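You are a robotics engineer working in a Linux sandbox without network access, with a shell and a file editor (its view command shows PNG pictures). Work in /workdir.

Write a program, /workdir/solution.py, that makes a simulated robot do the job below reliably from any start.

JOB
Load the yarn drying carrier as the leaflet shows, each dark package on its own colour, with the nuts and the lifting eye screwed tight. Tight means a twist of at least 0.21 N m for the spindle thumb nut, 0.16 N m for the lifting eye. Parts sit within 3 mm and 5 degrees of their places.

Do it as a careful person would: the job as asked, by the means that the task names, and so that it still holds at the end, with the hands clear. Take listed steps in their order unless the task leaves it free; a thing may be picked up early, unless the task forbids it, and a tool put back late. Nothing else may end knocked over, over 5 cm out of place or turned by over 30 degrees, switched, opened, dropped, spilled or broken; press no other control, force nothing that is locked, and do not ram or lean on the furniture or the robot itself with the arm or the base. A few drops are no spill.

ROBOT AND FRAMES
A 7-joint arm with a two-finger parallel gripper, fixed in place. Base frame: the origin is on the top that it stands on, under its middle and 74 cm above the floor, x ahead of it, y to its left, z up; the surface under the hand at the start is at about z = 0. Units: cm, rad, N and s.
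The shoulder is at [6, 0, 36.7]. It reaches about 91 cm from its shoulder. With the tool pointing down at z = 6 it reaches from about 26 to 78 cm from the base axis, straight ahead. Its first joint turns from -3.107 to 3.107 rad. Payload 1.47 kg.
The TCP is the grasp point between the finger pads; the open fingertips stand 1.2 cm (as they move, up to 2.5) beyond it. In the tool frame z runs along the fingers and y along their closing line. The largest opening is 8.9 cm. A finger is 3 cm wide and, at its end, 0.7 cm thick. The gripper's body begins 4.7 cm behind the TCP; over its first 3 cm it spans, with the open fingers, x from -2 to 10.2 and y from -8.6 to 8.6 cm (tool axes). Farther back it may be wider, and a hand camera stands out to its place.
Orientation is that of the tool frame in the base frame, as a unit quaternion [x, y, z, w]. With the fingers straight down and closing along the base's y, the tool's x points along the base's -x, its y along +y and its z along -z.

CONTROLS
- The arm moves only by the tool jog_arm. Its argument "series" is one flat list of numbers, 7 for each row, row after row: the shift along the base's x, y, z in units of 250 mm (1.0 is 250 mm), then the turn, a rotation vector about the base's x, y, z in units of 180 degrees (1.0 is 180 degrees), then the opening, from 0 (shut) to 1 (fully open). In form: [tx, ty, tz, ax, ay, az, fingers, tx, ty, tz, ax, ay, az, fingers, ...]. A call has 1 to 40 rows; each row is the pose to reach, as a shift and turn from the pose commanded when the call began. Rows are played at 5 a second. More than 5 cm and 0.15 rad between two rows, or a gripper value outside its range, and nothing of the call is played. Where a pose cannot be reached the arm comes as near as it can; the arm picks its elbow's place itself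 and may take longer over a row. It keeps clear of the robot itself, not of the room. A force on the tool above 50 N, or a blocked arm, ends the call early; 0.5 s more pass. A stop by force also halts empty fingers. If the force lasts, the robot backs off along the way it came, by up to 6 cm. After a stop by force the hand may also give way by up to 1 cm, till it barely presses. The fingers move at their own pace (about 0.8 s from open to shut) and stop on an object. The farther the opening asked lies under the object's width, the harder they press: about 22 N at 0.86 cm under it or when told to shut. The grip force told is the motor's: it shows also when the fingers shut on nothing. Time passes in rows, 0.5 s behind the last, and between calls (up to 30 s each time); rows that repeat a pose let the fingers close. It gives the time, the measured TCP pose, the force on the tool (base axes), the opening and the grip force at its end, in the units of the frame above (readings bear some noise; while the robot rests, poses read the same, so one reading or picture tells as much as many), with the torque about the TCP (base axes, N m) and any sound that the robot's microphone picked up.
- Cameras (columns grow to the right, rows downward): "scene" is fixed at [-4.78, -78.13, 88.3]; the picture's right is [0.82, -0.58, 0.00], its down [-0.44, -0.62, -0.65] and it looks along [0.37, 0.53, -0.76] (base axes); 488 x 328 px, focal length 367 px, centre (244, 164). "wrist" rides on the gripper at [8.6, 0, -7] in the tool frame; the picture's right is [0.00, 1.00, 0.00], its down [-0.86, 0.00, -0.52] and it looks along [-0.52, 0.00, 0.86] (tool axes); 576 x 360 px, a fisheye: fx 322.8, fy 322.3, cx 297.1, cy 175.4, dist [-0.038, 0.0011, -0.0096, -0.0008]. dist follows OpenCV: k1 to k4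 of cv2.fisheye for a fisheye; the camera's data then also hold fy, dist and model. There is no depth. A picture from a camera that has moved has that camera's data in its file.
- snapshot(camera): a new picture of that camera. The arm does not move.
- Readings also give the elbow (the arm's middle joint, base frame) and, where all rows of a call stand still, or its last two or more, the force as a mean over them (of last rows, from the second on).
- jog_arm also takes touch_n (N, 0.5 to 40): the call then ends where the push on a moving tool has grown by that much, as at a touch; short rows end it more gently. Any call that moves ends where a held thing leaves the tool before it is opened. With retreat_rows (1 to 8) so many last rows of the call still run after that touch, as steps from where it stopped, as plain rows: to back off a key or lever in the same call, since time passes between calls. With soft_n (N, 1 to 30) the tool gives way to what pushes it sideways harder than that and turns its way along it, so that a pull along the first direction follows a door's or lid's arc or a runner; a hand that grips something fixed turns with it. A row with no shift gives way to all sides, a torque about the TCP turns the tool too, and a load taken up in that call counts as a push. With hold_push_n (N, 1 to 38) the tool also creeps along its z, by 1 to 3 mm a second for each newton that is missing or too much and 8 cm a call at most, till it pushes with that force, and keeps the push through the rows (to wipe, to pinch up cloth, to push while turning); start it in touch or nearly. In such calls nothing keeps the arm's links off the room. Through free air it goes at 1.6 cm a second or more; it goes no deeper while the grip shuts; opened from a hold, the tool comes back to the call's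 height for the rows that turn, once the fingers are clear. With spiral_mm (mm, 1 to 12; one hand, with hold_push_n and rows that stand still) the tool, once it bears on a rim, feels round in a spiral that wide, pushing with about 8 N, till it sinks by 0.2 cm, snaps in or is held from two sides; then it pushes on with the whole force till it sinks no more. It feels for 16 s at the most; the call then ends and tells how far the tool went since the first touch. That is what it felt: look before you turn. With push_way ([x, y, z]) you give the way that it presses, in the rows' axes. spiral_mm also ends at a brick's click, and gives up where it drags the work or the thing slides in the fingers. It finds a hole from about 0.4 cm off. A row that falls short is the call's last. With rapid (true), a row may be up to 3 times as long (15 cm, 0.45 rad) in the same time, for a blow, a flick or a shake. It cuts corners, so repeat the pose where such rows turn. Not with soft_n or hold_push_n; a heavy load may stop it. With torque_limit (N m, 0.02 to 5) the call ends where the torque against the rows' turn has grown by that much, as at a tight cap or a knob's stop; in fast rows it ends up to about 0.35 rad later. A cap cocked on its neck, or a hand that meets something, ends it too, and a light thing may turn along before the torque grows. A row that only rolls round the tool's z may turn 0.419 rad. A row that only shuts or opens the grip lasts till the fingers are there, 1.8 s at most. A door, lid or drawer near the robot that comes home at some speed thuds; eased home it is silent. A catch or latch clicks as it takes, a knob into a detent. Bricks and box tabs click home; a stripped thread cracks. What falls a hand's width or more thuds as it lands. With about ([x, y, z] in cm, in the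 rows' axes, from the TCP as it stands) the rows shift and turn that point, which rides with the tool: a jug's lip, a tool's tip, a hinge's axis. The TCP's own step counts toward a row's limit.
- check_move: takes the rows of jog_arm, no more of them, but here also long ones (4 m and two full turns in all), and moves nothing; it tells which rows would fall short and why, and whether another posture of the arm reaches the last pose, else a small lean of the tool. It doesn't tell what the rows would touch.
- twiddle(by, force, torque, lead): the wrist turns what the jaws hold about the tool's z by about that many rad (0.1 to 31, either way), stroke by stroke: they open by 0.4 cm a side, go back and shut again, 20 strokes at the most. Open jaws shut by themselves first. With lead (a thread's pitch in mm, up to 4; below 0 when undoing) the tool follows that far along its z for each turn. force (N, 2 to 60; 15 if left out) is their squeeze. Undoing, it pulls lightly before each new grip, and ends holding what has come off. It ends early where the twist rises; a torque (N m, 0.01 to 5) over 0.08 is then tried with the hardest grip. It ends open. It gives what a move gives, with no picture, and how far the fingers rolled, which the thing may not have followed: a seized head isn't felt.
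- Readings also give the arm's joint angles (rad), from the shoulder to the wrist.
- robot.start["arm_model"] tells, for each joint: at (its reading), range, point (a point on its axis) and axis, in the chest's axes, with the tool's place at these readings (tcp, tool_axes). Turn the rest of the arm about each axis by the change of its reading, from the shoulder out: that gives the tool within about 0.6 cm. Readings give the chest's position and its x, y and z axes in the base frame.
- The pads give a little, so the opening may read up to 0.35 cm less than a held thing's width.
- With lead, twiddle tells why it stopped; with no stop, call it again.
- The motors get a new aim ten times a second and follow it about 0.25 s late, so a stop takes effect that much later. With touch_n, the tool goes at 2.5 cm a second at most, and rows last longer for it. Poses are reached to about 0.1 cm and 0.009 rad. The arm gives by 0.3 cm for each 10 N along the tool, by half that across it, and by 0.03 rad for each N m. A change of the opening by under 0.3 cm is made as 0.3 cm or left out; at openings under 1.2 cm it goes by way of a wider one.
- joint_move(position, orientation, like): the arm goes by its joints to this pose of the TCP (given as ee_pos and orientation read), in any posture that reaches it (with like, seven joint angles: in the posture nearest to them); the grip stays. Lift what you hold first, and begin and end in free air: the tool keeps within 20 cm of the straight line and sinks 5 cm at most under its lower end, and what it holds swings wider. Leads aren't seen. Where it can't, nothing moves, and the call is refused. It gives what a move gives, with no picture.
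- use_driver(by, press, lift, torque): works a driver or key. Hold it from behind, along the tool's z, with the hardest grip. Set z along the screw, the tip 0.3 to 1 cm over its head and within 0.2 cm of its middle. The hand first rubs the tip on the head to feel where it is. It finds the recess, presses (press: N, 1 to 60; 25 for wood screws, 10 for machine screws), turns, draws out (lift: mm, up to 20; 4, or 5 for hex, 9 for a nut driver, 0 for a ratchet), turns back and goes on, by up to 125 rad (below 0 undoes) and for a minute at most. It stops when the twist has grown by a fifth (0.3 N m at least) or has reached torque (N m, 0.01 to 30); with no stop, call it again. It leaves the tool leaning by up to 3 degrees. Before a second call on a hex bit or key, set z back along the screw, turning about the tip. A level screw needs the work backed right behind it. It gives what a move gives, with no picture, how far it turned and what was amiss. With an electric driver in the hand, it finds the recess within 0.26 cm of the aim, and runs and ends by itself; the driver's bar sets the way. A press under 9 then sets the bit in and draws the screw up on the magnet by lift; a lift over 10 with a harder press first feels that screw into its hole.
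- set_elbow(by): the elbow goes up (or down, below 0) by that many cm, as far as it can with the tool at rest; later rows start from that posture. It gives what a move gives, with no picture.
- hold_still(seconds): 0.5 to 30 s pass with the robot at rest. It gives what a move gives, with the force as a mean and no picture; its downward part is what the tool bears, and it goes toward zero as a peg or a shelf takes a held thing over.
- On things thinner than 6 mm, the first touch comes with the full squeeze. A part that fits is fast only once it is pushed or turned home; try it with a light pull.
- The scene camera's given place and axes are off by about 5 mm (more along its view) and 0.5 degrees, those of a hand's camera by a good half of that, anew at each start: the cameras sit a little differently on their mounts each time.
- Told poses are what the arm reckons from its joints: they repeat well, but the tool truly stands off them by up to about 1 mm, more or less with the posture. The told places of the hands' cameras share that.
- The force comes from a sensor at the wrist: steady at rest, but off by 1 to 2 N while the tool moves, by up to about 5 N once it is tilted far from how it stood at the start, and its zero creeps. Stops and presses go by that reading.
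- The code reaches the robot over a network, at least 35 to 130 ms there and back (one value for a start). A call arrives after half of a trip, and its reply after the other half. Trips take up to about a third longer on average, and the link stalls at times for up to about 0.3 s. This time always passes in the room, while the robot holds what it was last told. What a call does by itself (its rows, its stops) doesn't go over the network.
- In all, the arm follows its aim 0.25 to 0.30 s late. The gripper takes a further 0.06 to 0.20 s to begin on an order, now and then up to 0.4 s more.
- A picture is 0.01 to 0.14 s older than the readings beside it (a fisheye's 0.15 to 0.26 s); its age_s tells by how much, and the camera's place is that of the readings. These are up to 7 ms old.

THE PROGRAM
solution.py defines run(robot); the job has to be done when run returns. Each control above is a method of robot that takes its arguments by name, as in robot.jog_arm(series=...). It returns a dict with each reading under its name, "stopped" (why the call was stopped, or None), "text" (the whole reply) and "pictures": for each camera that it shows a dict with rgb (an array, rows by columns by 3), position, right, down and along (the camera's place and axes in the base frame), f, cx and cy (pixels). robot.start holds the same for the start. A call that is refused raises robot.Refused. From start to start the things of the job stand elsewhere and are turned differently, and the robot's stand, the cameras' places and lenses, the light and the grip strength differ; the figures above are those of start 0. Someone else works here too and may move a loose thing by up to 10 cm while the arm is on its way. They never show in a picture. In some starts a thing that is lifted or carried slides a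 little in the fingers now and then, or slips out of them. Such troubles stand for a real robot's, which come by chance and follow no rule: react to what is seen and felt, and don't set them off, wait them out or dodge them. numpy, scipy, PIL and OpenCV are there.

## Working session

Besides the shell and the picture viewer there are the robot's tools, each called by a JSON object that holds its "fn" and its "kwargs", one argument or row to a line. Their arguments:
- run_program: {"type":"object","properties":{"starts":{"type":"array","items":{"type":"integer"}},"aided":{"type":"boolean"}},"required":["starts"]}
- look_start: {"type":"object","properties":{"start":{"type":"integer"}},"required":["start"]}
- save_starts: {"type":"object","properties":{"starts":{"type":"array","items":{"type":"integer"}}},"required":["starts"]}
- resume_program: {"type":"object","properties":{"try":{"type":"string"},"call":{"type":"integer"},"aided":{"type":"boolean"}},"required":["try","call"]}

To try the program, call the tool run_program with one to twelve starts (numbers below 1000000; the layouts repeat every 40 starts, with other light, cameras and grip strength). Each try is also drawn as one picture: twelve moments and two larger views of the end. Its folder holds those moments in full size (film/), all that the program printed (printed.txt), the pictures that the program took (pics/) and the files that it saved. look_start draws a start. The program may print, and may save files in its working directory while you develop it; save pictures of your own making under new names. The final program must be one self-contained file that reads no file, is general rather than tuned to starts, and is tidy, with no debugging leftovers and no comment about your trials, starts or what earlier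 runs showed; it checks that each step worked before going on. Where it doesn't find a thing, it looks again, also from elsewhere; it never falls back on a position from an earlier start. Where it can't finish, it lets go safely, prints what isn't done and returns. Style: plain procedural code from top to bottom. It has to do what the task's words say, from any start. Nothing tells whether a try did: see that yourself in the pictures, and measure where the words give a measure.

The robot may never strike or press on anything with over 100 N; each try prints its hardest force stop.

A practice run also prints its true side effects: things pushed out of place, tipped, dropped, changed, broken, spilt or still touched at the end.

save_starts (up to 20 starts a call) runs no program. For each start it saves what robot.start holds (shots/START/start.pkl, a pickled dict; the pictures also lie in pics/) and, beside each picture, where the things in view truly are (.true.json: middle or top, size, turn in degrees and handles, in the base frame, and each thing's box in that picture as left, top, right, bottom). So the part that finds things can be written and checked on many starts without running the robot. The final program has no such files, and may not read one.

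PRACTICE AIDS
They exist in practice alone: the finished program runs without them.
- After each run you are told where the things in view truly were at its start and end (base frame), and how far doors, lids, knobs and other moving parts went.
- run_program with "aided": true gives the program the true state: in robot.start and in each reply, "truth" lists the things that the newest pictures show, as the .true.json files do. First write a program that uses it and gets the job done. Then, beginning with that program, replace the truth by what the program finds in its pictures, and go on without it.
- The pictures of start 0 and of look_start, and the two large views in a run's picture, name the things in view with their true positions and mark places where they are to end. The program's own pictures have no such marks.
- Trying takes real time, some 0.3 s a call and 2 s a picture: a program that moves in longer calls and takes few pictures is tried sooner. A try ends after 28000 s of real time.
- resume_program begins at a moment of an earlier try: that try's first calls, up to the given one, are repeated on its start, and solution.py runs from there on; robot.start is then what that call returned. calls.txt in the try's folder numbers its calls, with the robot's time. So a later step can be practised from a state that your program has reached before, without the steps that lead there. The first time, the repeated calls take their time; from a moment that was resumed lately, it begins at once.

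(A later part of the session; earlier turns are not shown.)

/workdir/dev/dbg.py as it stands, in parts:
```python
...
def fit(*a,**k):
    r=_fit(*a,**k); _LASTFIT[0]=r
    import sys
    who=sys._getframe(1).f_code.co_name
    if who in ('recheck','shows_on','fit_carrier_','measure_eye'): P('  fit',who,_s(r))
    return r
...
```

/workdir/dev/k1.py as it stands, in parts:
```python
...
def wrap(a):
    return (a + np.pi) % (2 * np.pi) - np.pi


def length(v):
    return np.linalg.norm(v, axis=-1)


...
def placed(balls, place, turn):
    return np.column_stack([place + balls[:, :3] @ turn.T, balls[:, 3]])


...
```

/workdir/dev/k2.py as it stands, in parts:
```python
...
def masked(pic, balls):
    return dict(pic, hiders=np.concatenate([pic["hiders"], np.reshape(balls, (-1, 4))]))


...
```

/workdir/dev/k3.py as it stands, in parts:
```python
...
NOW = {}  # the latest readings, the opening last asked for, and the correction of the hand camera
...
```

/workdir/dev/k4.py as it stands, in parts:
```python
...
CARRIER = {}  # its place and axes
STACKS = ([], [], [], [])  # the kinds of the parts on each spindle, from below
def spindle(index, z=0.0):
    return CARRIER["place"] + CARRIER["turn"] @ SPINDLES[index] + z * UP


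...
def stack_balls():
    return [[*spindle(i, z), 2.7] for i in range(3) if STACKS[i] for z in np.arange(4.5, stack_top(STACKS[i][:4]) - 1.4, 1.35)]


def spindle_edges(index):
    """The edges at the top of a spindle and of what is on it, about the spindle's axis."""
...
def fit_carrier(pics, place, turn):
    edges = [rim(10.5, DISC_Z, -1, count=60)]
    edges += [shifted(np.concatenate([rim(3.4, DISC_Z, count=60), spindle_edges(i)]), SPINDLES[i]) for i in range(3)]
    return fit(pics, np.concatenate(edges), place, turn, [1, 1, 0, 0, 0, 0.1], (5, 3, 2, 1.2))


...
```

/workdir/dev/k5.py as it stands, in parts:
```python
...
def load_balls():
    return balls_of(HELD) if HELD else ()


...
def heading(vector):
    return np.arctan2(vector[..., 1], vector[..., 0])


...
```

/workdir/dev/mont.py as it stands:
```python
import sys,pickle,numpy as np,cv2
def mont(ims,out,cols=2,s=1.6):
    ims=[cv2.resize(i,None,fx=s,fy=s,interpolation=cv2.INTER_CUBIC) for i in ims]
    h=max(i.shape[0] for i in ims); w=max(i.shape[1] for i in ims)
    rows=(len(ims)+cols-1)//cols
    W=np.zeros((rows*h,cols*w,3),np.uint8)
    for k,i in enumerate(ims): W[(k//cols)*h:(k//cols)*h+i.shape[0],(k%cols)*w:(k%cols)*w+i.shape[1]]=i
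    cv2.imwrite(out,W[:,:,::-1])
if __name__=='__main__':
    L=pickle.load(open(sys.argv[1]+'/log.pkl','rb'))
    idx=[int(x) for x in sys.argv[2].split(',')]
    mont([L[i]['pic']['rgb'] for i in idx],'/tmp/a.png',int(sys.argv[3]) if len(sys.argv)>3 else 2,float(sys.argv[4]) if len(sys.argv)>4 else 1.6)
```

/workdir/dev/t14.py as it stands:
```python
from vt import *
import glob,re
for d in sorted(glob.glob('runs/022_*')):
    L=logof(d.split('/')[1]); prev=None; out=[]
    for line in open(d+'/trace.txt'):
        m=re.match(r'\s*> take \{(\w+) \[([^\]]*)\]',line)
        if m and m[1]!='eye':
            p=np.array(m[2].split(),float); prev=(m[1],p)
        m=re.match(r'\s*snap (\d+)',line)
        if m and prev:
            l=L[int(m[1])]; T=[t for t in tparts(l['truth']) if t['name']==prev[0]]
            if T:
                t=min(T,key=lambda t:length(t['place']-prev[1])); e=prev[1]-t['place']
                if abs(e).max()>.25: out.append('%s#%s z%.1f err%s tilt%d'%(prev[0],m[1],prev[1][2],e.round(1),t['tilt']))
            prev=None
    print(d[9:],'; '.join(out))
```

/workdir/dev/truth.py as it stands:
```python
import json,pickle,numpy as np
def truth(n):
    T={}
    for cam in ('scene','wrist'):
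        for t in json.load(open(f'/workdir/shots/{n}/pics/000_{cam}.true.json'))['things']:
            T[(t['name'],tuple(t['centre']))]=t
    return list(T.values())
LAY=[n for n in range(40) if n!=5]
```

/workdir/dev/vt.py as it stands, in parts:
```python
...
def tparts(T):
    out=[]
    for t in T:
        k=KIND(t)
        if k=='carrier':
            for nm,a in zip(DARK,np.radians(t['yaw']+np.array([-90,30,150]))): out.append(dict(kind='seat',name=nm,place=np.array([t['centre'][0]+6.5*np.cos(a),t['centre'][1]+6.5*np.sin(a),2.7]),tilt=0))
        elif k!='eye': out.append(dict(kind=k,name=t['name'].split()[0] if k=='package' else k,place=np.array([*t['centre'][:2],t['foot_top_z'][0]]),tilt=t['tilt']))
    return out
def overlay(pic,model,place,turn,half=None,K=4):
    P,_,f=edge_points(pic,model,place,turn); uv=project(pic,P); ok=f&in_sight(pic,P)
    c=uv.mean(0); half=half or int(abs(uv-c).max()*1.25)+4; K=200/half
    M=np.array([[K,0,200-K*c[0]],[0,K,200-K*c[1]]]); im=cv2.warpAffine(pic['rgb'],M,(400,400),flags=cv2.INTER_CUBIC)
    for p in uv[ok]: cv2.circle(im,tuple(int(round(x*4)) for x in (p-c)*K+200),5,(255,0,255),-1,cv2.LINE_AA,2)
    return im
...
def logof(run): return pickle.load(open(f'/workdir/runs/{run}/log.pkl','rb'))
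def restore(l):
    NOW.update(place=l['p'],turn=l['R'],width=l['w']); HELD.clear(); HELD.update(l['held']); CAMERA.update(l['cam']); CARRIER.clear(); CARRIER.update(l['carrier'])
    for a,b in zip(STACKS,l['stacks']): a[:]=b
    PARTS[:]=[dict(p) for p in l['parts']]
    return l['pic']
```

```bash
cd /workdir; sed -i "s/np.radians(t\['yaw'\]+/np.radians(t.get('yaw',0)+/; s/tilt=t\['tilt'\]))/tilt=t.get('tilt',0)))/" dev/vt.py; sed -i "s/tparts(l\['truth'\])/tparts([t for t in l['truth'] if 'foot_top_z' in t])/" dev/t14.py; python3 dev/t14.py; for n in 16 18 21; do echo == $n; grep -E "> take|< take|recheck \{|reach_down|shut_on|do_step . nut|found" runs/022_start$n/trace.txt | sed -n '/do_step 0 nut/,$p' | sed -E 's/.*missing (\[[^]]*\]).*\] \[\(/missing \1 /' | cut -c1-150 | head -42; done
```

```text
start0 red#18 z0.5 err[2.8 1.2 0. ] tilt0; nut#77 z0.9 err[0.1 0.2 0.4] tilt0
start1 
start12 nut#75 z0.9 err[0.1 0.1 0.4] tilt0
start13 nut#55 z1.0 err[-0.1  0.   0.5] tilt0; nut#73 z0.0 err[-0.3 -0.1  0. ] tilt0
start16 nut#113 z0.5 err[ -4.3 -15.2 -16.9] tilt0; nut#155 z0.4 err[ -4.3 -15.3 -17. ] tilt0
start17 
start18 nut#100 z0.4 err[-11.8   7.   -0.1] tilt0; nut#162 z0.4 err[-9.5 14.8 -0.1] tilt0
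start20 
start21 nut#72 z0.5 err[-0.   0.3  0. ] tilt0; nut#129 z1.3 err[ 0.2  0.3 -1.2] tilt90; nut#151 z1.4 err[ 0.3  0.2 -1.1] tilt90; nut#167 z1.7 err[ 0.5 -0.2 -0.8] tilt90; nut#183 z1.4 err[ 0.4 -0.4 -1.1] tilt90; nut#199 z1.8 err[ 0.4 -0.1 -0.7] tilt90
start22 
start26 
start48 nut#76 z0.4 err[-0.1 -0.1  0.4] tilt0; nut#90 z0.4 err[0.  0.  0.4] tilt0
== 16
 > do_step 0 nut nut t=786
  > take {nut [18.76 -8.17  0.5 ]} t=786
   < recheck { } {nut [18.76 -8.17  0.5 ]} = True
   < reach_down  = True
   < shut_on {nut [18.79 -8.27  0.5 ]} 3.10 = True
  < take  = True
missing [] 'nut', array([ 17.8, -24.6,   0.5])), ('nut', array([ 18.1, -16.3,   0.5])), ('nut', array([ 2.5, 14.8,  0.4])), ('eye', array([21.9, 37.8,
  > take {nut [ 18.14 -16.32   0.5 ]} t=1075
   < recheck { } {nut [ 18.14 -16.32   0.5 ]} = True
   < reach_down  = True
   < shut_on {nut [ 18.17 -16.38   0.5 ]} 3.10 = True
  < take  = True
missing [] 'nut', array([ 17.7, -24.5,   0.5])), ('nut', array([27.1, 35.1,  0.5])), ('nut', array([15.6, -0.7,  0.5])), ('eye', array([21.9, 37.8,  1
  > take {nut [15.57 -0.74  0.5 ]} t=1238
  < take  = False
missing [] 'nut', array([ 17.7, -24.6,   0.5])), ('nut', array([27.1, 35.1,  0.5])), ('nut', array([15.5, -0.9,  0. ])), ('eye', array([21.9, 37.8,  1
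  > take {nut [ 17.69 -24.59   0.5 ]} t=1314
   < recheck { } {nut [ 17.69 -24.59   0.5 ]} = True
   < reach_down  = True
   < shut_on {nut [ 17.65 -24.57   0.5 ]} 3.10 = True
  < take  = True
missing [] 'nut', array([27.1, 35.1,  0.5])), ('nut', array([19. , 33.4,  0.5])), ('nut', array([ 2.6, 14.9,  0.5])), ('eye', array([22. , 37.8,  1.2]
  > take {nut [18.97 33.4   0.5 ]} t=1486
   < recheck { } {nut [18.97 33.4   0.5 ]} = True
   < reach_down  = True
   < shut_on {nut [18.85 33.36  0.5 ]} 3.10 = True
  < take  = True
missing [] 'nut', array([ 7.8, 34.6,  0. ])), ('nut', array([27.1, 35.1,  0.5])), ('nut', array([15.6, -0.8,  0.4])), ('eye', array([22. , 37.8,  1.2]
  > take {nut [15.58 -0.82  0.43]} t=1649
  < take  = False
missing [] 'nut', array([ 7.8, 34.7,  0. ])), ('nut', array([27.1, 35.1,  0.5])), ('nut', array([ 2.6, 14.8,  0.4])), ('eye', array([22. , 37.9,  1.2]
== 18
 > do_step 0 nut nut t=730
  > take {nut [20.48 -9.78  0.5 ]} t=730
   < recheck { } {nut [20.48 -9.78  0.5 ]} = True
   < reach_down  = True
   < shut_on {nut [20.17 -9.74  0.5 ]} 3.10 = True
  < take  = True
missing [] 'nut', array([ 22.7, -22.5,   0.5])), ('nut', array([ 22.3, -15.8,   0.5])), ('nut', array([13.8, 24.8,  0. ])), ('eye', array([17.4, 31.5,
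  > take {nut [ 22.35 -15.76   0.5 ]} t=1128
   < recheck { } {nut [ 22.35 -15.76   0.5 ]} = True
   < reach_down  = True
   < shut_on {nut [ 22.25 -15.94   0.5 ]} 3.10 = False
   < recheck { } {nut [ 22.25 -15.94   0.5 ]} = False
  < take  = False
missing [] 'nut', array([ 28. , -16.3,   0.5])), ('nut', array([ 22.6, -22.4,   0.5])), ('nut', array([16.4, -9.3,  0.4])), ('eye', array([17.4, 31.5,
  > take {nut [16.39 -9.29  0.37]} t=1265
   < recheck { } {nut [16.39 -9.29  0.37]} = False
  < take  = False
missing [] 'nut', array([ 28. , -16.2,   0.5])), ('nut', array([ 22.7, -22.4,   0.9])), ('nut', array([13.2, -7.9,  0.4])), ('eye', array([17.4, 31.5,
  > take {nut [ 28.04 -16.22   0.5 ]} t=1378
   < recheck { } {nut [ 28.04 -16.22   0.5 ]} = True
   < reach_down  = False
   < recheck { } {nut [ 28.16 -16.3    0.5 ]} = True
   < reach_down  = True
   < shut_on {nut [ 27.95 -16.2    0.5 ]} 3.10 = True
  < take  = True
missing [] 'nut', array([ 22.7, -22.5,   0.5])), ('nut', array([ 23.9, -37.5,   0. ])), ('nut', array([16.3, -9.7,  0. ])), ('eye', array([17.4, 31.5,
  > take {nut [ 23.88 -37.52   0.  ]} t=1598
   < recheck { } {nut [ 23.88 -37.52   0.  ]} = True
   < reach_down  = True
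   < shut_on {nut [ 23.96 -37.68   0.  ]} 3.10 = True
  < take  = True
missing [] 'nut', array([ 22.6, -22.4,   0.5])), ('nut', array([ 8.3, 32.4,  0. ])), ('nut', array([13.3, -7.7,  0.4])), ('eye', array([17.4, 31.6,  1
  > take {nut [13.28 -7.67  0.37]} t=1792
  < take  = False
missing [] 'nut', array([ 22.7, -22.4,   0.5])), ('nut', array([ 8.5, 32.5,  0. ])), ('nut', array([13.2, -7.7,  0.5])), ('eye', array([17.4, 31.5,  1
== 21
 > do_step 0 nut nut t=522
  > take {nut [20.38  5.39  0.5 ]} t=522
   < recheck { } {nut [20.38  5.39  0.5 ]} = True
   < reach_down  = True
   < shut_on {nut [20.41  5.27  0.5 ]} 3.10 = True
  < take  = True
missing [] 'nut', array([22.7, -0.7,  0.5])), ('nut', array([ 21.4, -13.7,   0.5])), ('nut', array([25.1, 18.4,  1.5])), ('eye', array([28.1, 58.9,  0
  > take {nut [ 21.39 -13.73   0.5 ]} t=856
   < recheck { } {nut [ 21.39 -13.73   0.5 ]} = True
   < reach_down  = False
   < recheck { } {nut [ 21.4 -13.9   0.5]} = True
   < reach_down  = True
   < shut_on {nut [ 21.47 -13.9    0.5 ]} 3.10 = True
  < take  = True
 > do_step 1 nut nut t=1115
  > take {nut [22.7  -0.67  0.5 ]} t=1115
   < recheck { } {nut [22.7  -0.67  0.5 ]} = True
   < reach_down  = True
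   < shut_on {nut [22.75 -0.6   0.5 ]} 3.10 = False
   < recheck { } {nut [22.75 -0.6   0.5 ]} = False
  < take  = False
missing ['nut'] 'nut', array([24.6, -6.7,  0.5])), ('eye', array([28.2, 58.9,  0.3]))]
  > take {nut [24.64 -6.75  0.5 ]} t=1287
   < recheck { } {nut [24.64 -6.75  0.5 ]} = True
   < reach_down  = True
   < shut_on {nut [24.63 -6.77  0.5 ]} 3.10 = True
  < take  = True
 > do_step 2 nut nut t=1502
missing [] 'nut', array([24.9, 18.9,  1.3])), ('eye', array([28.1, 58.8,  0.4]))]
  > take {nut [24.87 18.91  1.34]} t=1616
  < take  = False
missing [] 'nut', array([25. , 18.8,  1.4])), ('eye', array([28.1, 58.8,  0.4]))]
  > take {nut [24.98 18.84  1.38]} t=1742
  < take  = False
missing [] 'nut', array([25.2, 18.4,  1.7])), ('eye', array([28.1, 58.9,  0.2]))]
  > take {nut [25.19 18.39  1.73]} t=1830
  < take  = False
missing [] 'nut', array([25.1, 18.2,  1.4])), ('eye', array([28.1, 58.9,  0.2]))]
  > take {nut [25.12 18.21  1.37]} t=1919
  < take  = False
missing [] 'nut', array([25.1, 18.5,  1.8])), ('eye', array([28.1, 58.9,  0.2]))]
  > take {nut [25.15 18.54  1.78]} t=2016
```

```bash
cd /workdir; show(){ awk -v pat="$2" -v n=$3 'index($0,pat){f=1} f&&c++<n' runs/022_start$1/trace.txt | grep -v "snap\|found\|fit \|eye_in\|find_carr\|> survey\|< survey\|free_hand" | cut -c1-185; echo ....; }; show 0 "do_step 0 package yellow" 26; show 0 "do_step 3 eye" 75;  show 16 "do_step 0 package green" 12;  show 16 "do_step 1 package blue" 10
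```

```text
 > do_step 0 package yellow t=411
  > take {yellow [27.99 13.84  0.5 ]} t=411
   way 61 rank 0 cost 1.0 z[-0.  0. -1.] x[ 0.87 -0.5  -0.  ] q[ 0.55  0.17  0.    2.96 -0.02  0.02  1.1 ]
   < recheck { } {yellow [27.99 13.84  0.5 ]} = True
   #250 jog_arm touch_=5 p [28.01 13.7   5.84] w 7.03 F [0.5, 0.0, 0.1] T [0.02, 0.06, -0.02] q7 1.2   
   < reach_down  = True
   < shut_on {yellow [27.97 13.74  0.5 ]} 5.70 = True
  < take  = True
  > slip_on 0 t=428
   > hover 0 10.15 0.00 t=428
    way 102 rank 0 cost 1.5 z[ 0.01  0.   -1.  ] x[0.97 0.26 0.01] q[ 0.15 -1.24 -1.32  2.96 -1.27  1.28 -0.3 ]
    < measure_held { } = True
      held [-0.08 -0.    5.36] [ 0.01  0.   -1.  ] -> [-0.17  0.06  5.43] [ 0.01 -0.   -1.  ]
    < aim { } 0 = None
   < hover  = False
  < slip_on  = False
   > put_down  t=436
    way 110 rank 0 cost 0.5 z[ 0.01  0.   -1.  ] x[0.87 0.5  0.01] q[-1.59  0.27  0.08  2.76 -0.14  0.12 -1.9 ]
    #269 jog_arm touch_=3 p [  9.07 -31.84   5.36] w 5.52 F [0.4, -0.1, -0.4] T [0.04, 0.07, -0.03] q7 -2.0 STOP row 13: the force on the tool changed by as much   
    #270 jog_arm touch_=3 p [  9.08 -31.85   5.36] w 5.52 F [0.4, -0.1, -0.2] T [0.02, 0.06, -0.02] q7 -2.0 STOP row 2: the force on the tool changed by as much a  
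....
 > do_step 3 eye eye t=1683
  > inspect_eye {eye [34.95  2.06  1.59]} t=1683
  < inspect_eye  = True
  > take {eye [34.93  2.1   1.43]} t=1702
   way 10 rank 0 cost 11.4 z[-0.  0. -1.] x[-0.99  0.13  0.  ] q[ 1.63 -0.81 -2.07  2.9  -1.83  0.72 -1.7 ]
   < recheck { } {eye [34.93  2.1   1.43]} = True
   #624 jog_arm touch_=5 p [26.51  3.26  3.51] w 2.39 F [0.9, 0.9, 0.1] T [-0.1, 0.15, -0.03] q7 -1.6 STOP row 8: the force on the tool changed by as much a  
   #625 jog_arm touch_=5 p [26.5   3.31  3.42] w 2.35 F [1.1, 0.9, 0.5] T [-0.07, 0.16, -0.02] q7 -1.6 STOP row 1: the force on the tool changed by as much a  
   < reach_down  = True
   < shut_on {eye [34.93  2.1   1.43]} 1.10 = True
   #629 jog_arm  p [27.27  3.36 17.  ] w 0.0 F [0.9, 0.9, 0.0] T [-0.1, 0.14, -0.04] q7 -2.3 STOP row 4: the held thing left the tool; the commande {'heard': 'thud'} 
  < take  = False
  > inspect_eye {eye [35.06  1.23  1.93]} t=1786
  < inspect_eye  = True
  > take {eye [35.07  1.28  1.97]} t=1813
   way 2 rank 0 cost 14.8 z[ 0.02 -0.   -1.  ] x[-0.99  0.17 -0.02] q[ 1.46 -0.94 -2.02  2.97 -1.93  0.88 -1.7 ]
   < recheck { } {eye [35.07  1.28  1.97]} = True
   #688 jog_arm touch_=5 p [25.29  2.98  3.65] w 2.44 F [1.2, 0.6, 1.2] T [-0.11, 0.2, -0.02] q7 -1.6 STOP row 8: the force on the tool changed by as much a  
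   #689 jog_arm touch_=5 p [25.35  2.96  3.66] w 2.44 F [1.6, 0.9, 0.9] T [-0.12, 0.22, -0.03] q7 -1.6 STOP row 1: the force on the tool changed by as much a  
   < reach_down  = True
   < shut_on {eye [35.07  1.28  1.97]} 1.10 = True
   #693 jog_arm  p [27.58  3.31 22.29] w 0.0 F [0.8, 1.0, -0.2] T [-0.11, 0.15, -0.03] q7 -2.2 STOP row 5: the held thing left the tool; the commande {'heard': 'thud'} 
  < take  = False
  > inspect_eye {eye [36.37  1.62  1.76]} t=1894
....
 > do_step 0 package green t=75
  > take {green [19.86 27.78  0.5 ]} t=75
   way 94 rank 0 cost 0.5 z[-0. -0. -1.] x[ 0.5   0.87 -0.  ] q[ 1.07  0.24  0.02  2.79 -0.05  0.11  0.1 ]
   < recheck { } {green [19.86 27.78  0.5 ]} = True
   #49 jog_arm touch_=5 p [19.89 27.72  5.94] w 6.98 F [0.0, 0.5, 0.2] T [-0.08, 0.01, 0.0] q7 0.2   
   < reach_down  = True
   < shut_on {green [19.88 27.77  0.51]} 5.70 = True
   #52 jog_arm  p [19.85 27.87 17.74] w 0.0 F [-0.3, 0.0, 0.1] T [-0.01, -0.03, -0.01] q7 0.0 STOP row 4: the held thing left the tool; the commande  
  < take  = False
....
 > do_step 1 package blue t=253
  > take {blue [27.19 40.86  0.5 ]} t=253
   way 145 rank 0 cost 0.7 z[-0. -0. -1.] x[ 0.71  0.71 -0.  ] q[ 1.1   0.51 -0.01  2.26  0.01  0.37  0.3 ]
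   < recheck { } {blue [27.19 40.86  0.5 ]} = True
   #136 jog_arm touch_=5 p [27.32 40.85  8.16] w 6.95 F [0.0, 0.2, 0.5] T [-0.02, 0.02, 0.0] q7 0.2 STOP row 5: the force on the tool changed by as much a  
   #137 jog_arm touch_=5 p [27.33 40.9   8.16] w 6.95 F [-0.4, 0.7, 1.3] T [-0.12, 0.02, -0.02] q7 0.2 STOP row 3: the force on the tool changed by as much a  
   < reach_down  = False
....
```

```bash
cd /workdir; grep -n "left the tool\|= False\|None" runs/022_start1/trace.txt | cut -c1-200; grep -B8 -A3 "shut_on.*False" runs/022_start21/trace.txt | cut -c1-180 | head -14; grep -B8 -A3 "shut_on.*False" runs/022_start18/trace.txt | cut -c1-180 | head -14; grep -h -B4 "reach_down  = False" runs/022_*/trace.txt | grep "#" | cut -c1-150
```

```text
11:  < eye_in  = None
30:   #55 jog_arm  p [20.19 37.84 22.72] w 0.0 F [0.2, -0.3, -0.3] T [0.04, 0.04, 0.01] q7 1.1 STOP row 5: the held thing left the tool; the commande  
31:  < take  = False
44:   < eye_in  = None
259:    < aim { } 1 = None
260:   < hover  = False
261:  < slip_on  = False
280:   < eye_in  = None
378:   #440 jog_arm  p [ 28.12 -15.69   5.76] w 0.51 F [0.0, 0.2, 0.7] T [-0.02, 0.03, 0.0] q7 1.3 STOP row 5: the held thing left the tool; the commande  
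379:  < take  = False
392:   < eye_in  = None
395:   < eye_in  = None
416:   #508 jog_arm  p [28.08  1.01  6.18] w 2.04 F [-0.1, -0.3, 0.1] T [0.07, 0.01, -0.01] q7 2.7 STOP row 5: the held thing left the tool; the commande  
417:  < take  = False
430:   < eye_in  = None
433:   < eye_in  = None
504:   < recheck { } {nut [18.32  0.76  0.5 ]} = False
505:  < take  = False
518:   < eye_in  = None
521:   < eye_in  = None
666:   #830 jog_arm  p [30.02 49.16 44.12] w 0.0 F [-0.3, -1.2, 0.3] T [0.23, -0.01, -0.06] q7 1.0 STOP row 11: the held thing left the tool; the command {'heard': 'thud'} 
667:  < take  = False
680:   < eye_in  = None
708:   #911 jog_arm  p [21.72 50.57 41.08] w 0.0 F [-0.5, -0.8, -0.2] T [0.18, -0.03, -0.04] q7 0.3 STOP row 8: the held thing left the tool; the commande {'heard': 'thud'} 
712:  < put_down  = False
725:   < eye_in  = None
  > take {nut [22.7  -0.67  0.5 ]} t=1115
   way 57 rank 0 cost 5.4 z[-0.05 -0.19 -0.98] x[ 0.25  0.95 -0.2 ] q[ 0.99  0.46 -0.96  3.07 -0.96 -0.23 -0.3 ]
   snap 76 [27.91 -0.46 11.3 ]
     fit recheck ([22.75 -0.6   1.35], z[-0. -0.  1.], 0.64)
     fit recheck ([22.75 -0.6   1.35], z[-0. -0.  1.], 0.64)
   < recheck { } {nut [22.7  -0.67  0.5 ]} = True
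   #534 jog_arm touch_=5 p [22.85 -0.24  3.27] w 4.48 F [0.1, 0.4, 0.8] T [-0.04, 0.03, 0.01] q7 -0.2   
   < reach_down  = True
   < shut_on {nut [22.75 -0.6   0.5 ]} 3.10 = False
   way 58 rank 0 cost 7.1 z[-0.14  0.14 -0.98] x[ 0.69 -0.69 -0.2 ] q[-0.43  0.27  0.48  3.02  0.92  0.03 -0.1 ]
   snap 77 [27.9  -1.06 11.24]
     fit recheck ([22.76 -0.74  1.35], z[-0. -0.  1.], 0.05)
  > take {nut [ 22.35 -15.76   0.5 ]} t=1128
   way 38 rank 0 cost 4.0 z[ 0.    0.2  -0.98] x[0.   0.98 0.2 ] q[-1.33  0.31  0.39  2.91 -0.02  0.1  -2.5 ]
   snap 80 [ 22.32 -16.12  11.33]
     fit recheck ([ 22.25 -15.94   1.35], z[0. 0. 1.], 0.81)
     fit recheck ([ 22.25 -15.94   1.35], z[0. 0. 1.], 0.81)
   < recheck { } {nut [ 22.35 -15.76   0.5 ]} = True
   #576 jog_arm touch_=5 p [ 22.28 -16.29   3.31] w 4.45 F [0.8, -0.1, -0.5] T [0.03, 0.11, 0.01] q7 -2.5   
   < reach_down  = True
   < shut_on {nut [ 22.25 -15.94   0.5 ]} 3.10 = False
   way 39 rank 0 cost 5.5 z[-0.14 -0.14 -0.98] x[ 0.69  0.69 -0.2 ] q[ 0.03  0.41 -0.79  2.91 -1.01 -0.1  -0.5 ]
   snap 81 [ 22.51 -15.72  11.36]
     fit recheck ([ 22.03 -16.07   1.35], z[-0.  0.  1.], 0.09)
   #454 jog_arm touch_=5 p [ 33.12 -52.53   3.25] w 6.55 F [-0.1, 0.2, 1.0] T [0.01, 0.0, -0.02] q7 0.5 STOP row 8: the force on the tool changed by a
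   #455 jog_arm touch_=5 p [ 33.11 -52.52   3.25] w 6.55 F [-0.3, 0.7, 1.7] T [0.03, 0.02, -0.03] q7 0.5 STOP row 2: the force on the tool changed by 
   #136 jog_arm touch_=5 p [27.32 40.85  8.16] w 6.95 F [0.0, 0.2, 0.5] T [-0.02, 0.02, 0.0] q7 0.2 STOP row 5: the force on the tool changed by as mu
   #137 jog_arm touch_=5 p [27.33 40.9   8.16] w 6.95 F [-0.4, 0.7, 1.3] T [-0.12, 0.02, -0.02] q7 0.2 STOP row 3: the force on the tool changed by as
   #313 jog_arm touch_=5 p [ 27.91 -33.75   3.16] w 6.56 F [0.1, -0.1, 1.2] T [0.0, 0.01, 0.01] q7 -1.3 STOP row 8: the force on the tool changed by a
   #314 jog_arm touch_=5 p [ 27.9  -33.71   3.16] w 6.56 F [0.1, -0.6, 0.6] T [0.05, -0.03, -0.02] q7 -1.3 STOP row 3: the force on the tool changed b
   #718 jog_arm touch_=5 p [ 28.23 -16.34   3.52] w 4.45 F [1.1, 0.1, -0.4] T [-0.03, 0.05, 0.0] q7 -2.7 STOP row 8: the force on the tool changed by 
   #719 jog_arm touch_=5 p [ 28.24 -16.34   3.52] w 4.45 F [0.7, 0.2, -0.4] T [-0.03, 0.08, -0.01] q7 -2.7 STOP row 2: the force on the tool changed b
   #344 jog_arm touch_=5 p [23.14 -9.92  4.1 ] w 4.44 F [0.1, -1.1, 2.4] T [-0.01, -0.02, -0.03] q7 0.3 STOP row 8: the force on the tool changed by a
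   #345 jog_arm touch_=5 p [23.1 -9.9  4.1] w 4.44 F [-0.4, -0.1, 1.6] T [0.0, -0.03, -0.04] q7 0.3 STOP row 2: the force on the tool changed by as mu
   #481 jog_arm touch_=5 p [ 21.48 -14.25   3.74] w 4.4 F [0.3, -0.2, 1.8] T [-0.06, 0.13, 0.05] q7 0.6 STOP row 8: the force on the tool changed by a
   #482 jog_arm touch_=5 p [ 21.46 -14.22   3.74] w 4.36 F [0.4, 0.7, 1.8] T [-0.04, 0.1, 0.02] q7 0.6 STOP row 2: the force on the tool changed by as
```

```bash
cd /workdir; grep -B3 "aim { } . = None" runs/022_start0/trace.txt runs/022_start1/trace.txt | grep snap; grep -A2 "> take {eye" runs/022_start0/trace.txt | grep snap; cat > dev/t15.py <<'E'
from vt import *
from PIL import Image
ims=[]
for a in sys.argv[1:]:
    run,i=a.split(':'); L=logof(run); l=L[int(i)]; ims.append(l['pic']['rgb'])
    print(a,l['p'],[ (t['centre'],t.get('tilt')) for t in l['truth'] if 'eye' in t['name']])
while len(ims)%2: ims.append(0*ims[0])
Image.fromarray(np.vstack([np.hstack(ims[i:i+2]) for i in range(0,len(ims),2)])).save('pics/m.png')
E
```

```text
runs/022_start0/trace.txt-    snap 44 [ 17.44 -18.83  25.65]
runs/022_start1/trace.txt-    snap 47 [28.16 16.8  25.7 ]
   snap 91 [27.68  3.51 23.27]
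   snap 106 [27.68  3.31 23.57]
   snap 121 [29.37  2.73 23.46]
   snap 127 [  8.3  -33.08  26.86]
```

```bash
cd /workdir; python3 dev/t15.py 022_start0:44 022_start1:47 022_start0:91 022_start0:106
```

```text
022_start0:44 [ 17.44 -18.83  25.65] []
022_start1:47 [28.16 16.8  25.7 ] []
022_start0:91 [27.68  3.51 23.27] []
022_start0:106 [27.68  3.31 23.57] []
```

View /workdir/pics/m.png

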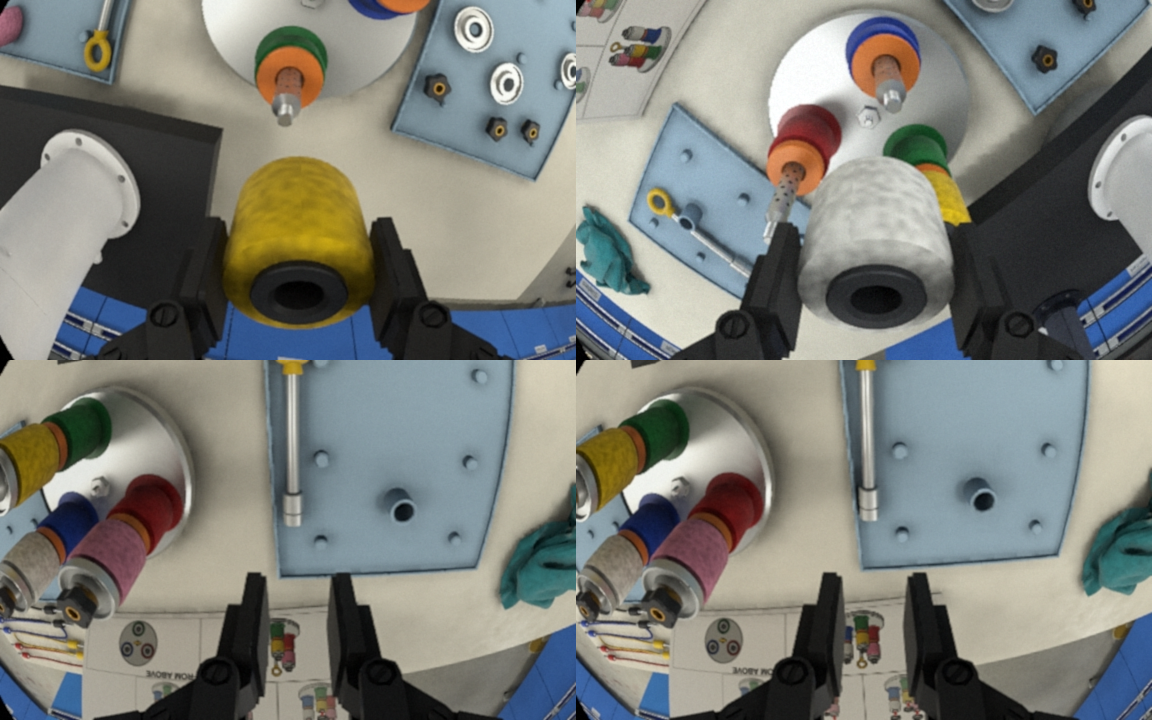

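```bash
cd /workdir; cat > dev/t16.py <<'E'
from vt import *
from PIL import Image
import glob,re
ims=[]; Q={}
for d in sorted(glob.glob('runs/022_*')):
    L=logof(d.split('/')[1]); i=None; inh=False
    for line in open(d+'/trace.txt'):
        if '> hover' in line: inh=True
        if '< hover' in line: inh=False
        m=re.match(r'\s*snap (\d+)',line)
        if m: i=int(m[1])
        m=re.match(r'\s*< aim \{ \} (\d)',line)
        if m and inh:
            index=int(m[1]); pic=restore(L[i])
            pic=masked(masked(pic, stack_balls()), placed(load_balls(), NOW["place"], NOW["turn"]))
            p,t,q=fit_carrier([pic],CARRIER['place'],CARRIER['turn'])
            if index<3: p2,_,q2=fit([pic], spindle_edges(index), spindle(index), np.eye(3), [0.3, 0.3, 0, 0, 0, 0], (6, 4, 2, 1.5))
            else: q2=1
            Q.setdefault((index==3,len(STACKS[index])),[]).append((q,q2))
            if q<.4 and q2<.45 and len(ims)<4:
                print(d,i,q,q2,p-CARRIER['place'],p2-spindle(index)); ims.append(overlay(pic,spindle_edges(index),p2,np.eye(3)))
for k in sorted(Q): q=np.array(Q[k]); print(k,len(q),'carrier',np.percentile(q[:,0],[0,10,50]),'spindle',np.percentile(q[:,1],[0,10,50]))
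Image.fromarray(np.hstack(ims)).save('pics/m.png')
E
python3 dev/t16.py
```

```text
runs/022_start0 44 0.34759530584762116 0.39977206586856956 [-0.01 -0.18 -0.  ] [-0.16  0.33 -0.  ]
runs/022_start1 47 0.36890888583133596 0.271189207153213 [ 0.16  0.01 -0.  ] [ 0.01  0.22 -0.  ]
(False, 0) 37 carrier [0.65 0.67 0.71] spindle [0.67 0.7  0.73]
(False, 1) 36 carrier [0.58 0.64 0.69] spindle [0.58 0.62 0.66]
(False, 2) 39 carrier [0.35 0.64 0.7 ] spindle [0.27 0.62 0.68]
(False, 3) 42 carrier [0.42 0.45 0.67] spindle [0.21 0.3  0.65]
(False, 4) 43 carrier [0.43 0.5  0.65] spindle [0.37 0.43 0.63]
(True, 0) 27 carrier [0.67 0.68 0.74] spindle [1. 1. 1.]
```

View /workdir/pics/m.png

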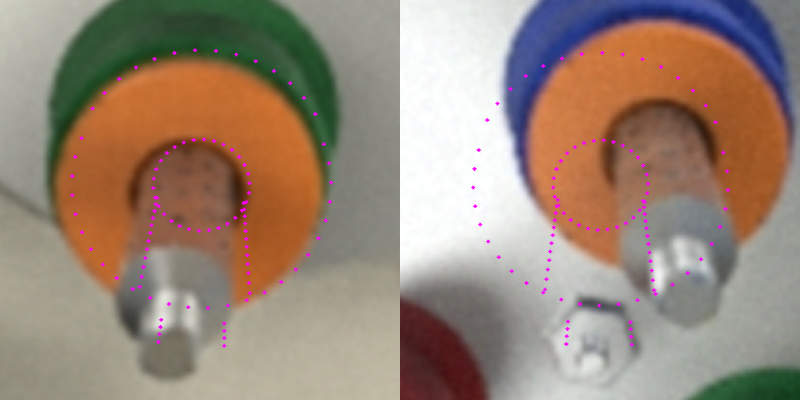

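```bash
cd /workdir; cat > dev/t17.py <<'E'
from vt import *
import glob
for d in sorted(glob.glob('runs/022_*')):
    L=logof(d.split('/')[1]); out=[]; last=None
    for i,l in enumerate(L):
        c=[t for t in l['truth'] if 'carrier' in t['name'] and 'yaw' in t]
        if not l['carrier'] or not c: continue
        e=(l['carrier']['place']-c[0]['centre'])[:2]; a=np.degrees(wrap(heading(l['carrier']['turn'][:,0])-np.radians(c[0]['yaw']-90)))
        key=(round(a/2),*np.round(e/.4))
        if (abs(a)>1.6 or length(e)>.3) and key!=last: out.append('%d:%s %.0f° (true %s %.0f) st%d'%(i,e.round(1),a,np.array(c[0]['centre'][:2]),c[0]['yaw'],sum(map(len,l['stacks']))))
        last=key
    print(d[9:],'; '.join(out[:8]))
E
python3 dev/t17.py; grep -A22 "do_step 2 spacer" runs/022_start0/trace.txt | tail -16 | cut -c1-170
```

```text
start0 42:[ 0.4 -0.2] 4° (true [ 26.8 -17.5] -91) st6
start1 45:[-0.2  0.6] 6° (true [26.6 18.9] -86) st7
start12 44:[0.3 0. ] -2° (true [30.5 -5.1] -136) st11; 77:[0.2 0.2] 0° (true [30.5 -5.1] -136) st15
start13 
start16 77:[ 1.3 -2.8] 18° (true [26.1 12.5] -108) st13; 94:[0.1 0.2] 2° (true [26.1 12.5] -108) st12; 100:[0.2 0.2] 2° (true [26.1 12.5] -108) st12; 109:[0.2 0.2] 2° (true [26.1 12.5] -108) st12; 142:[0.1 0.1] 3° (true [26.1 12.5] -108) st12; 151:[0.2 0.2] 2° (true [26.1 12.5] -108) st12
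start17 
start18 42:[-0.  -0.5] -3° (true [26.8  9.2] -89) st10; 55:[-0.  -0.3] -3° (true [26.8  9.2] -89) st12
start20 
start21 68:[-0.  -0.2] -2° (true [26.2 23.4] -95) st12; 75:[-0.  -0.3] -2° (true [26.2 23.4] -95) st13; 86:[-0.1 -0.1] -2° (true [26.2 23.4] -95) st13
start22 
start26 
start48 
   #225 jog_arm touch_=5 p [ 39.46 -50.97   2.86] w 6.01 F [0.2, -0.1, 0.1] T [0.04, 0.02, -0.03] q7 2.7   
   < reach_down  = True
   < shut_on {spacer [ 39.6  -51.07   0.49]} 4.86 = True
  < take  = True
  > slip_on 2 t=391
   > hover 2 11.64 0.00 t=391
    way 109 rank 0 cost 0.9 z[ 0.  0. -1.] x[-0.5  -0.87 -0.  ] q[-0.31 -0.26 -0.17  2.95 -0.1   0.44  1.7 ]
    snap 41 [31.87 -8.9  22.68]
    < measure_held { } = True
      held [-0.09  0.    2.36] [-0. -0. -1.] -> [-0.2  -0.    2.48] [-0. -0. -1.]
    < aim { } 2 = [ 30.17 -11.92  -0.  ]
   < hover  = True
   #236 jog_arm touch_=14,soft_n=1.5 p [ 30.08 -12.    14.12] w 4.81 F [0.5, 0.0, -0.2] T [0.02, 0.06, -0.02] q7 1.7   
   > seated 2 spacer t=407
    snap 42 [31.85 -8.98 24.04]
      fit shows_on ([ 30.2  -11.89   8.93], z[0. 0. 1.], 0.83)
```

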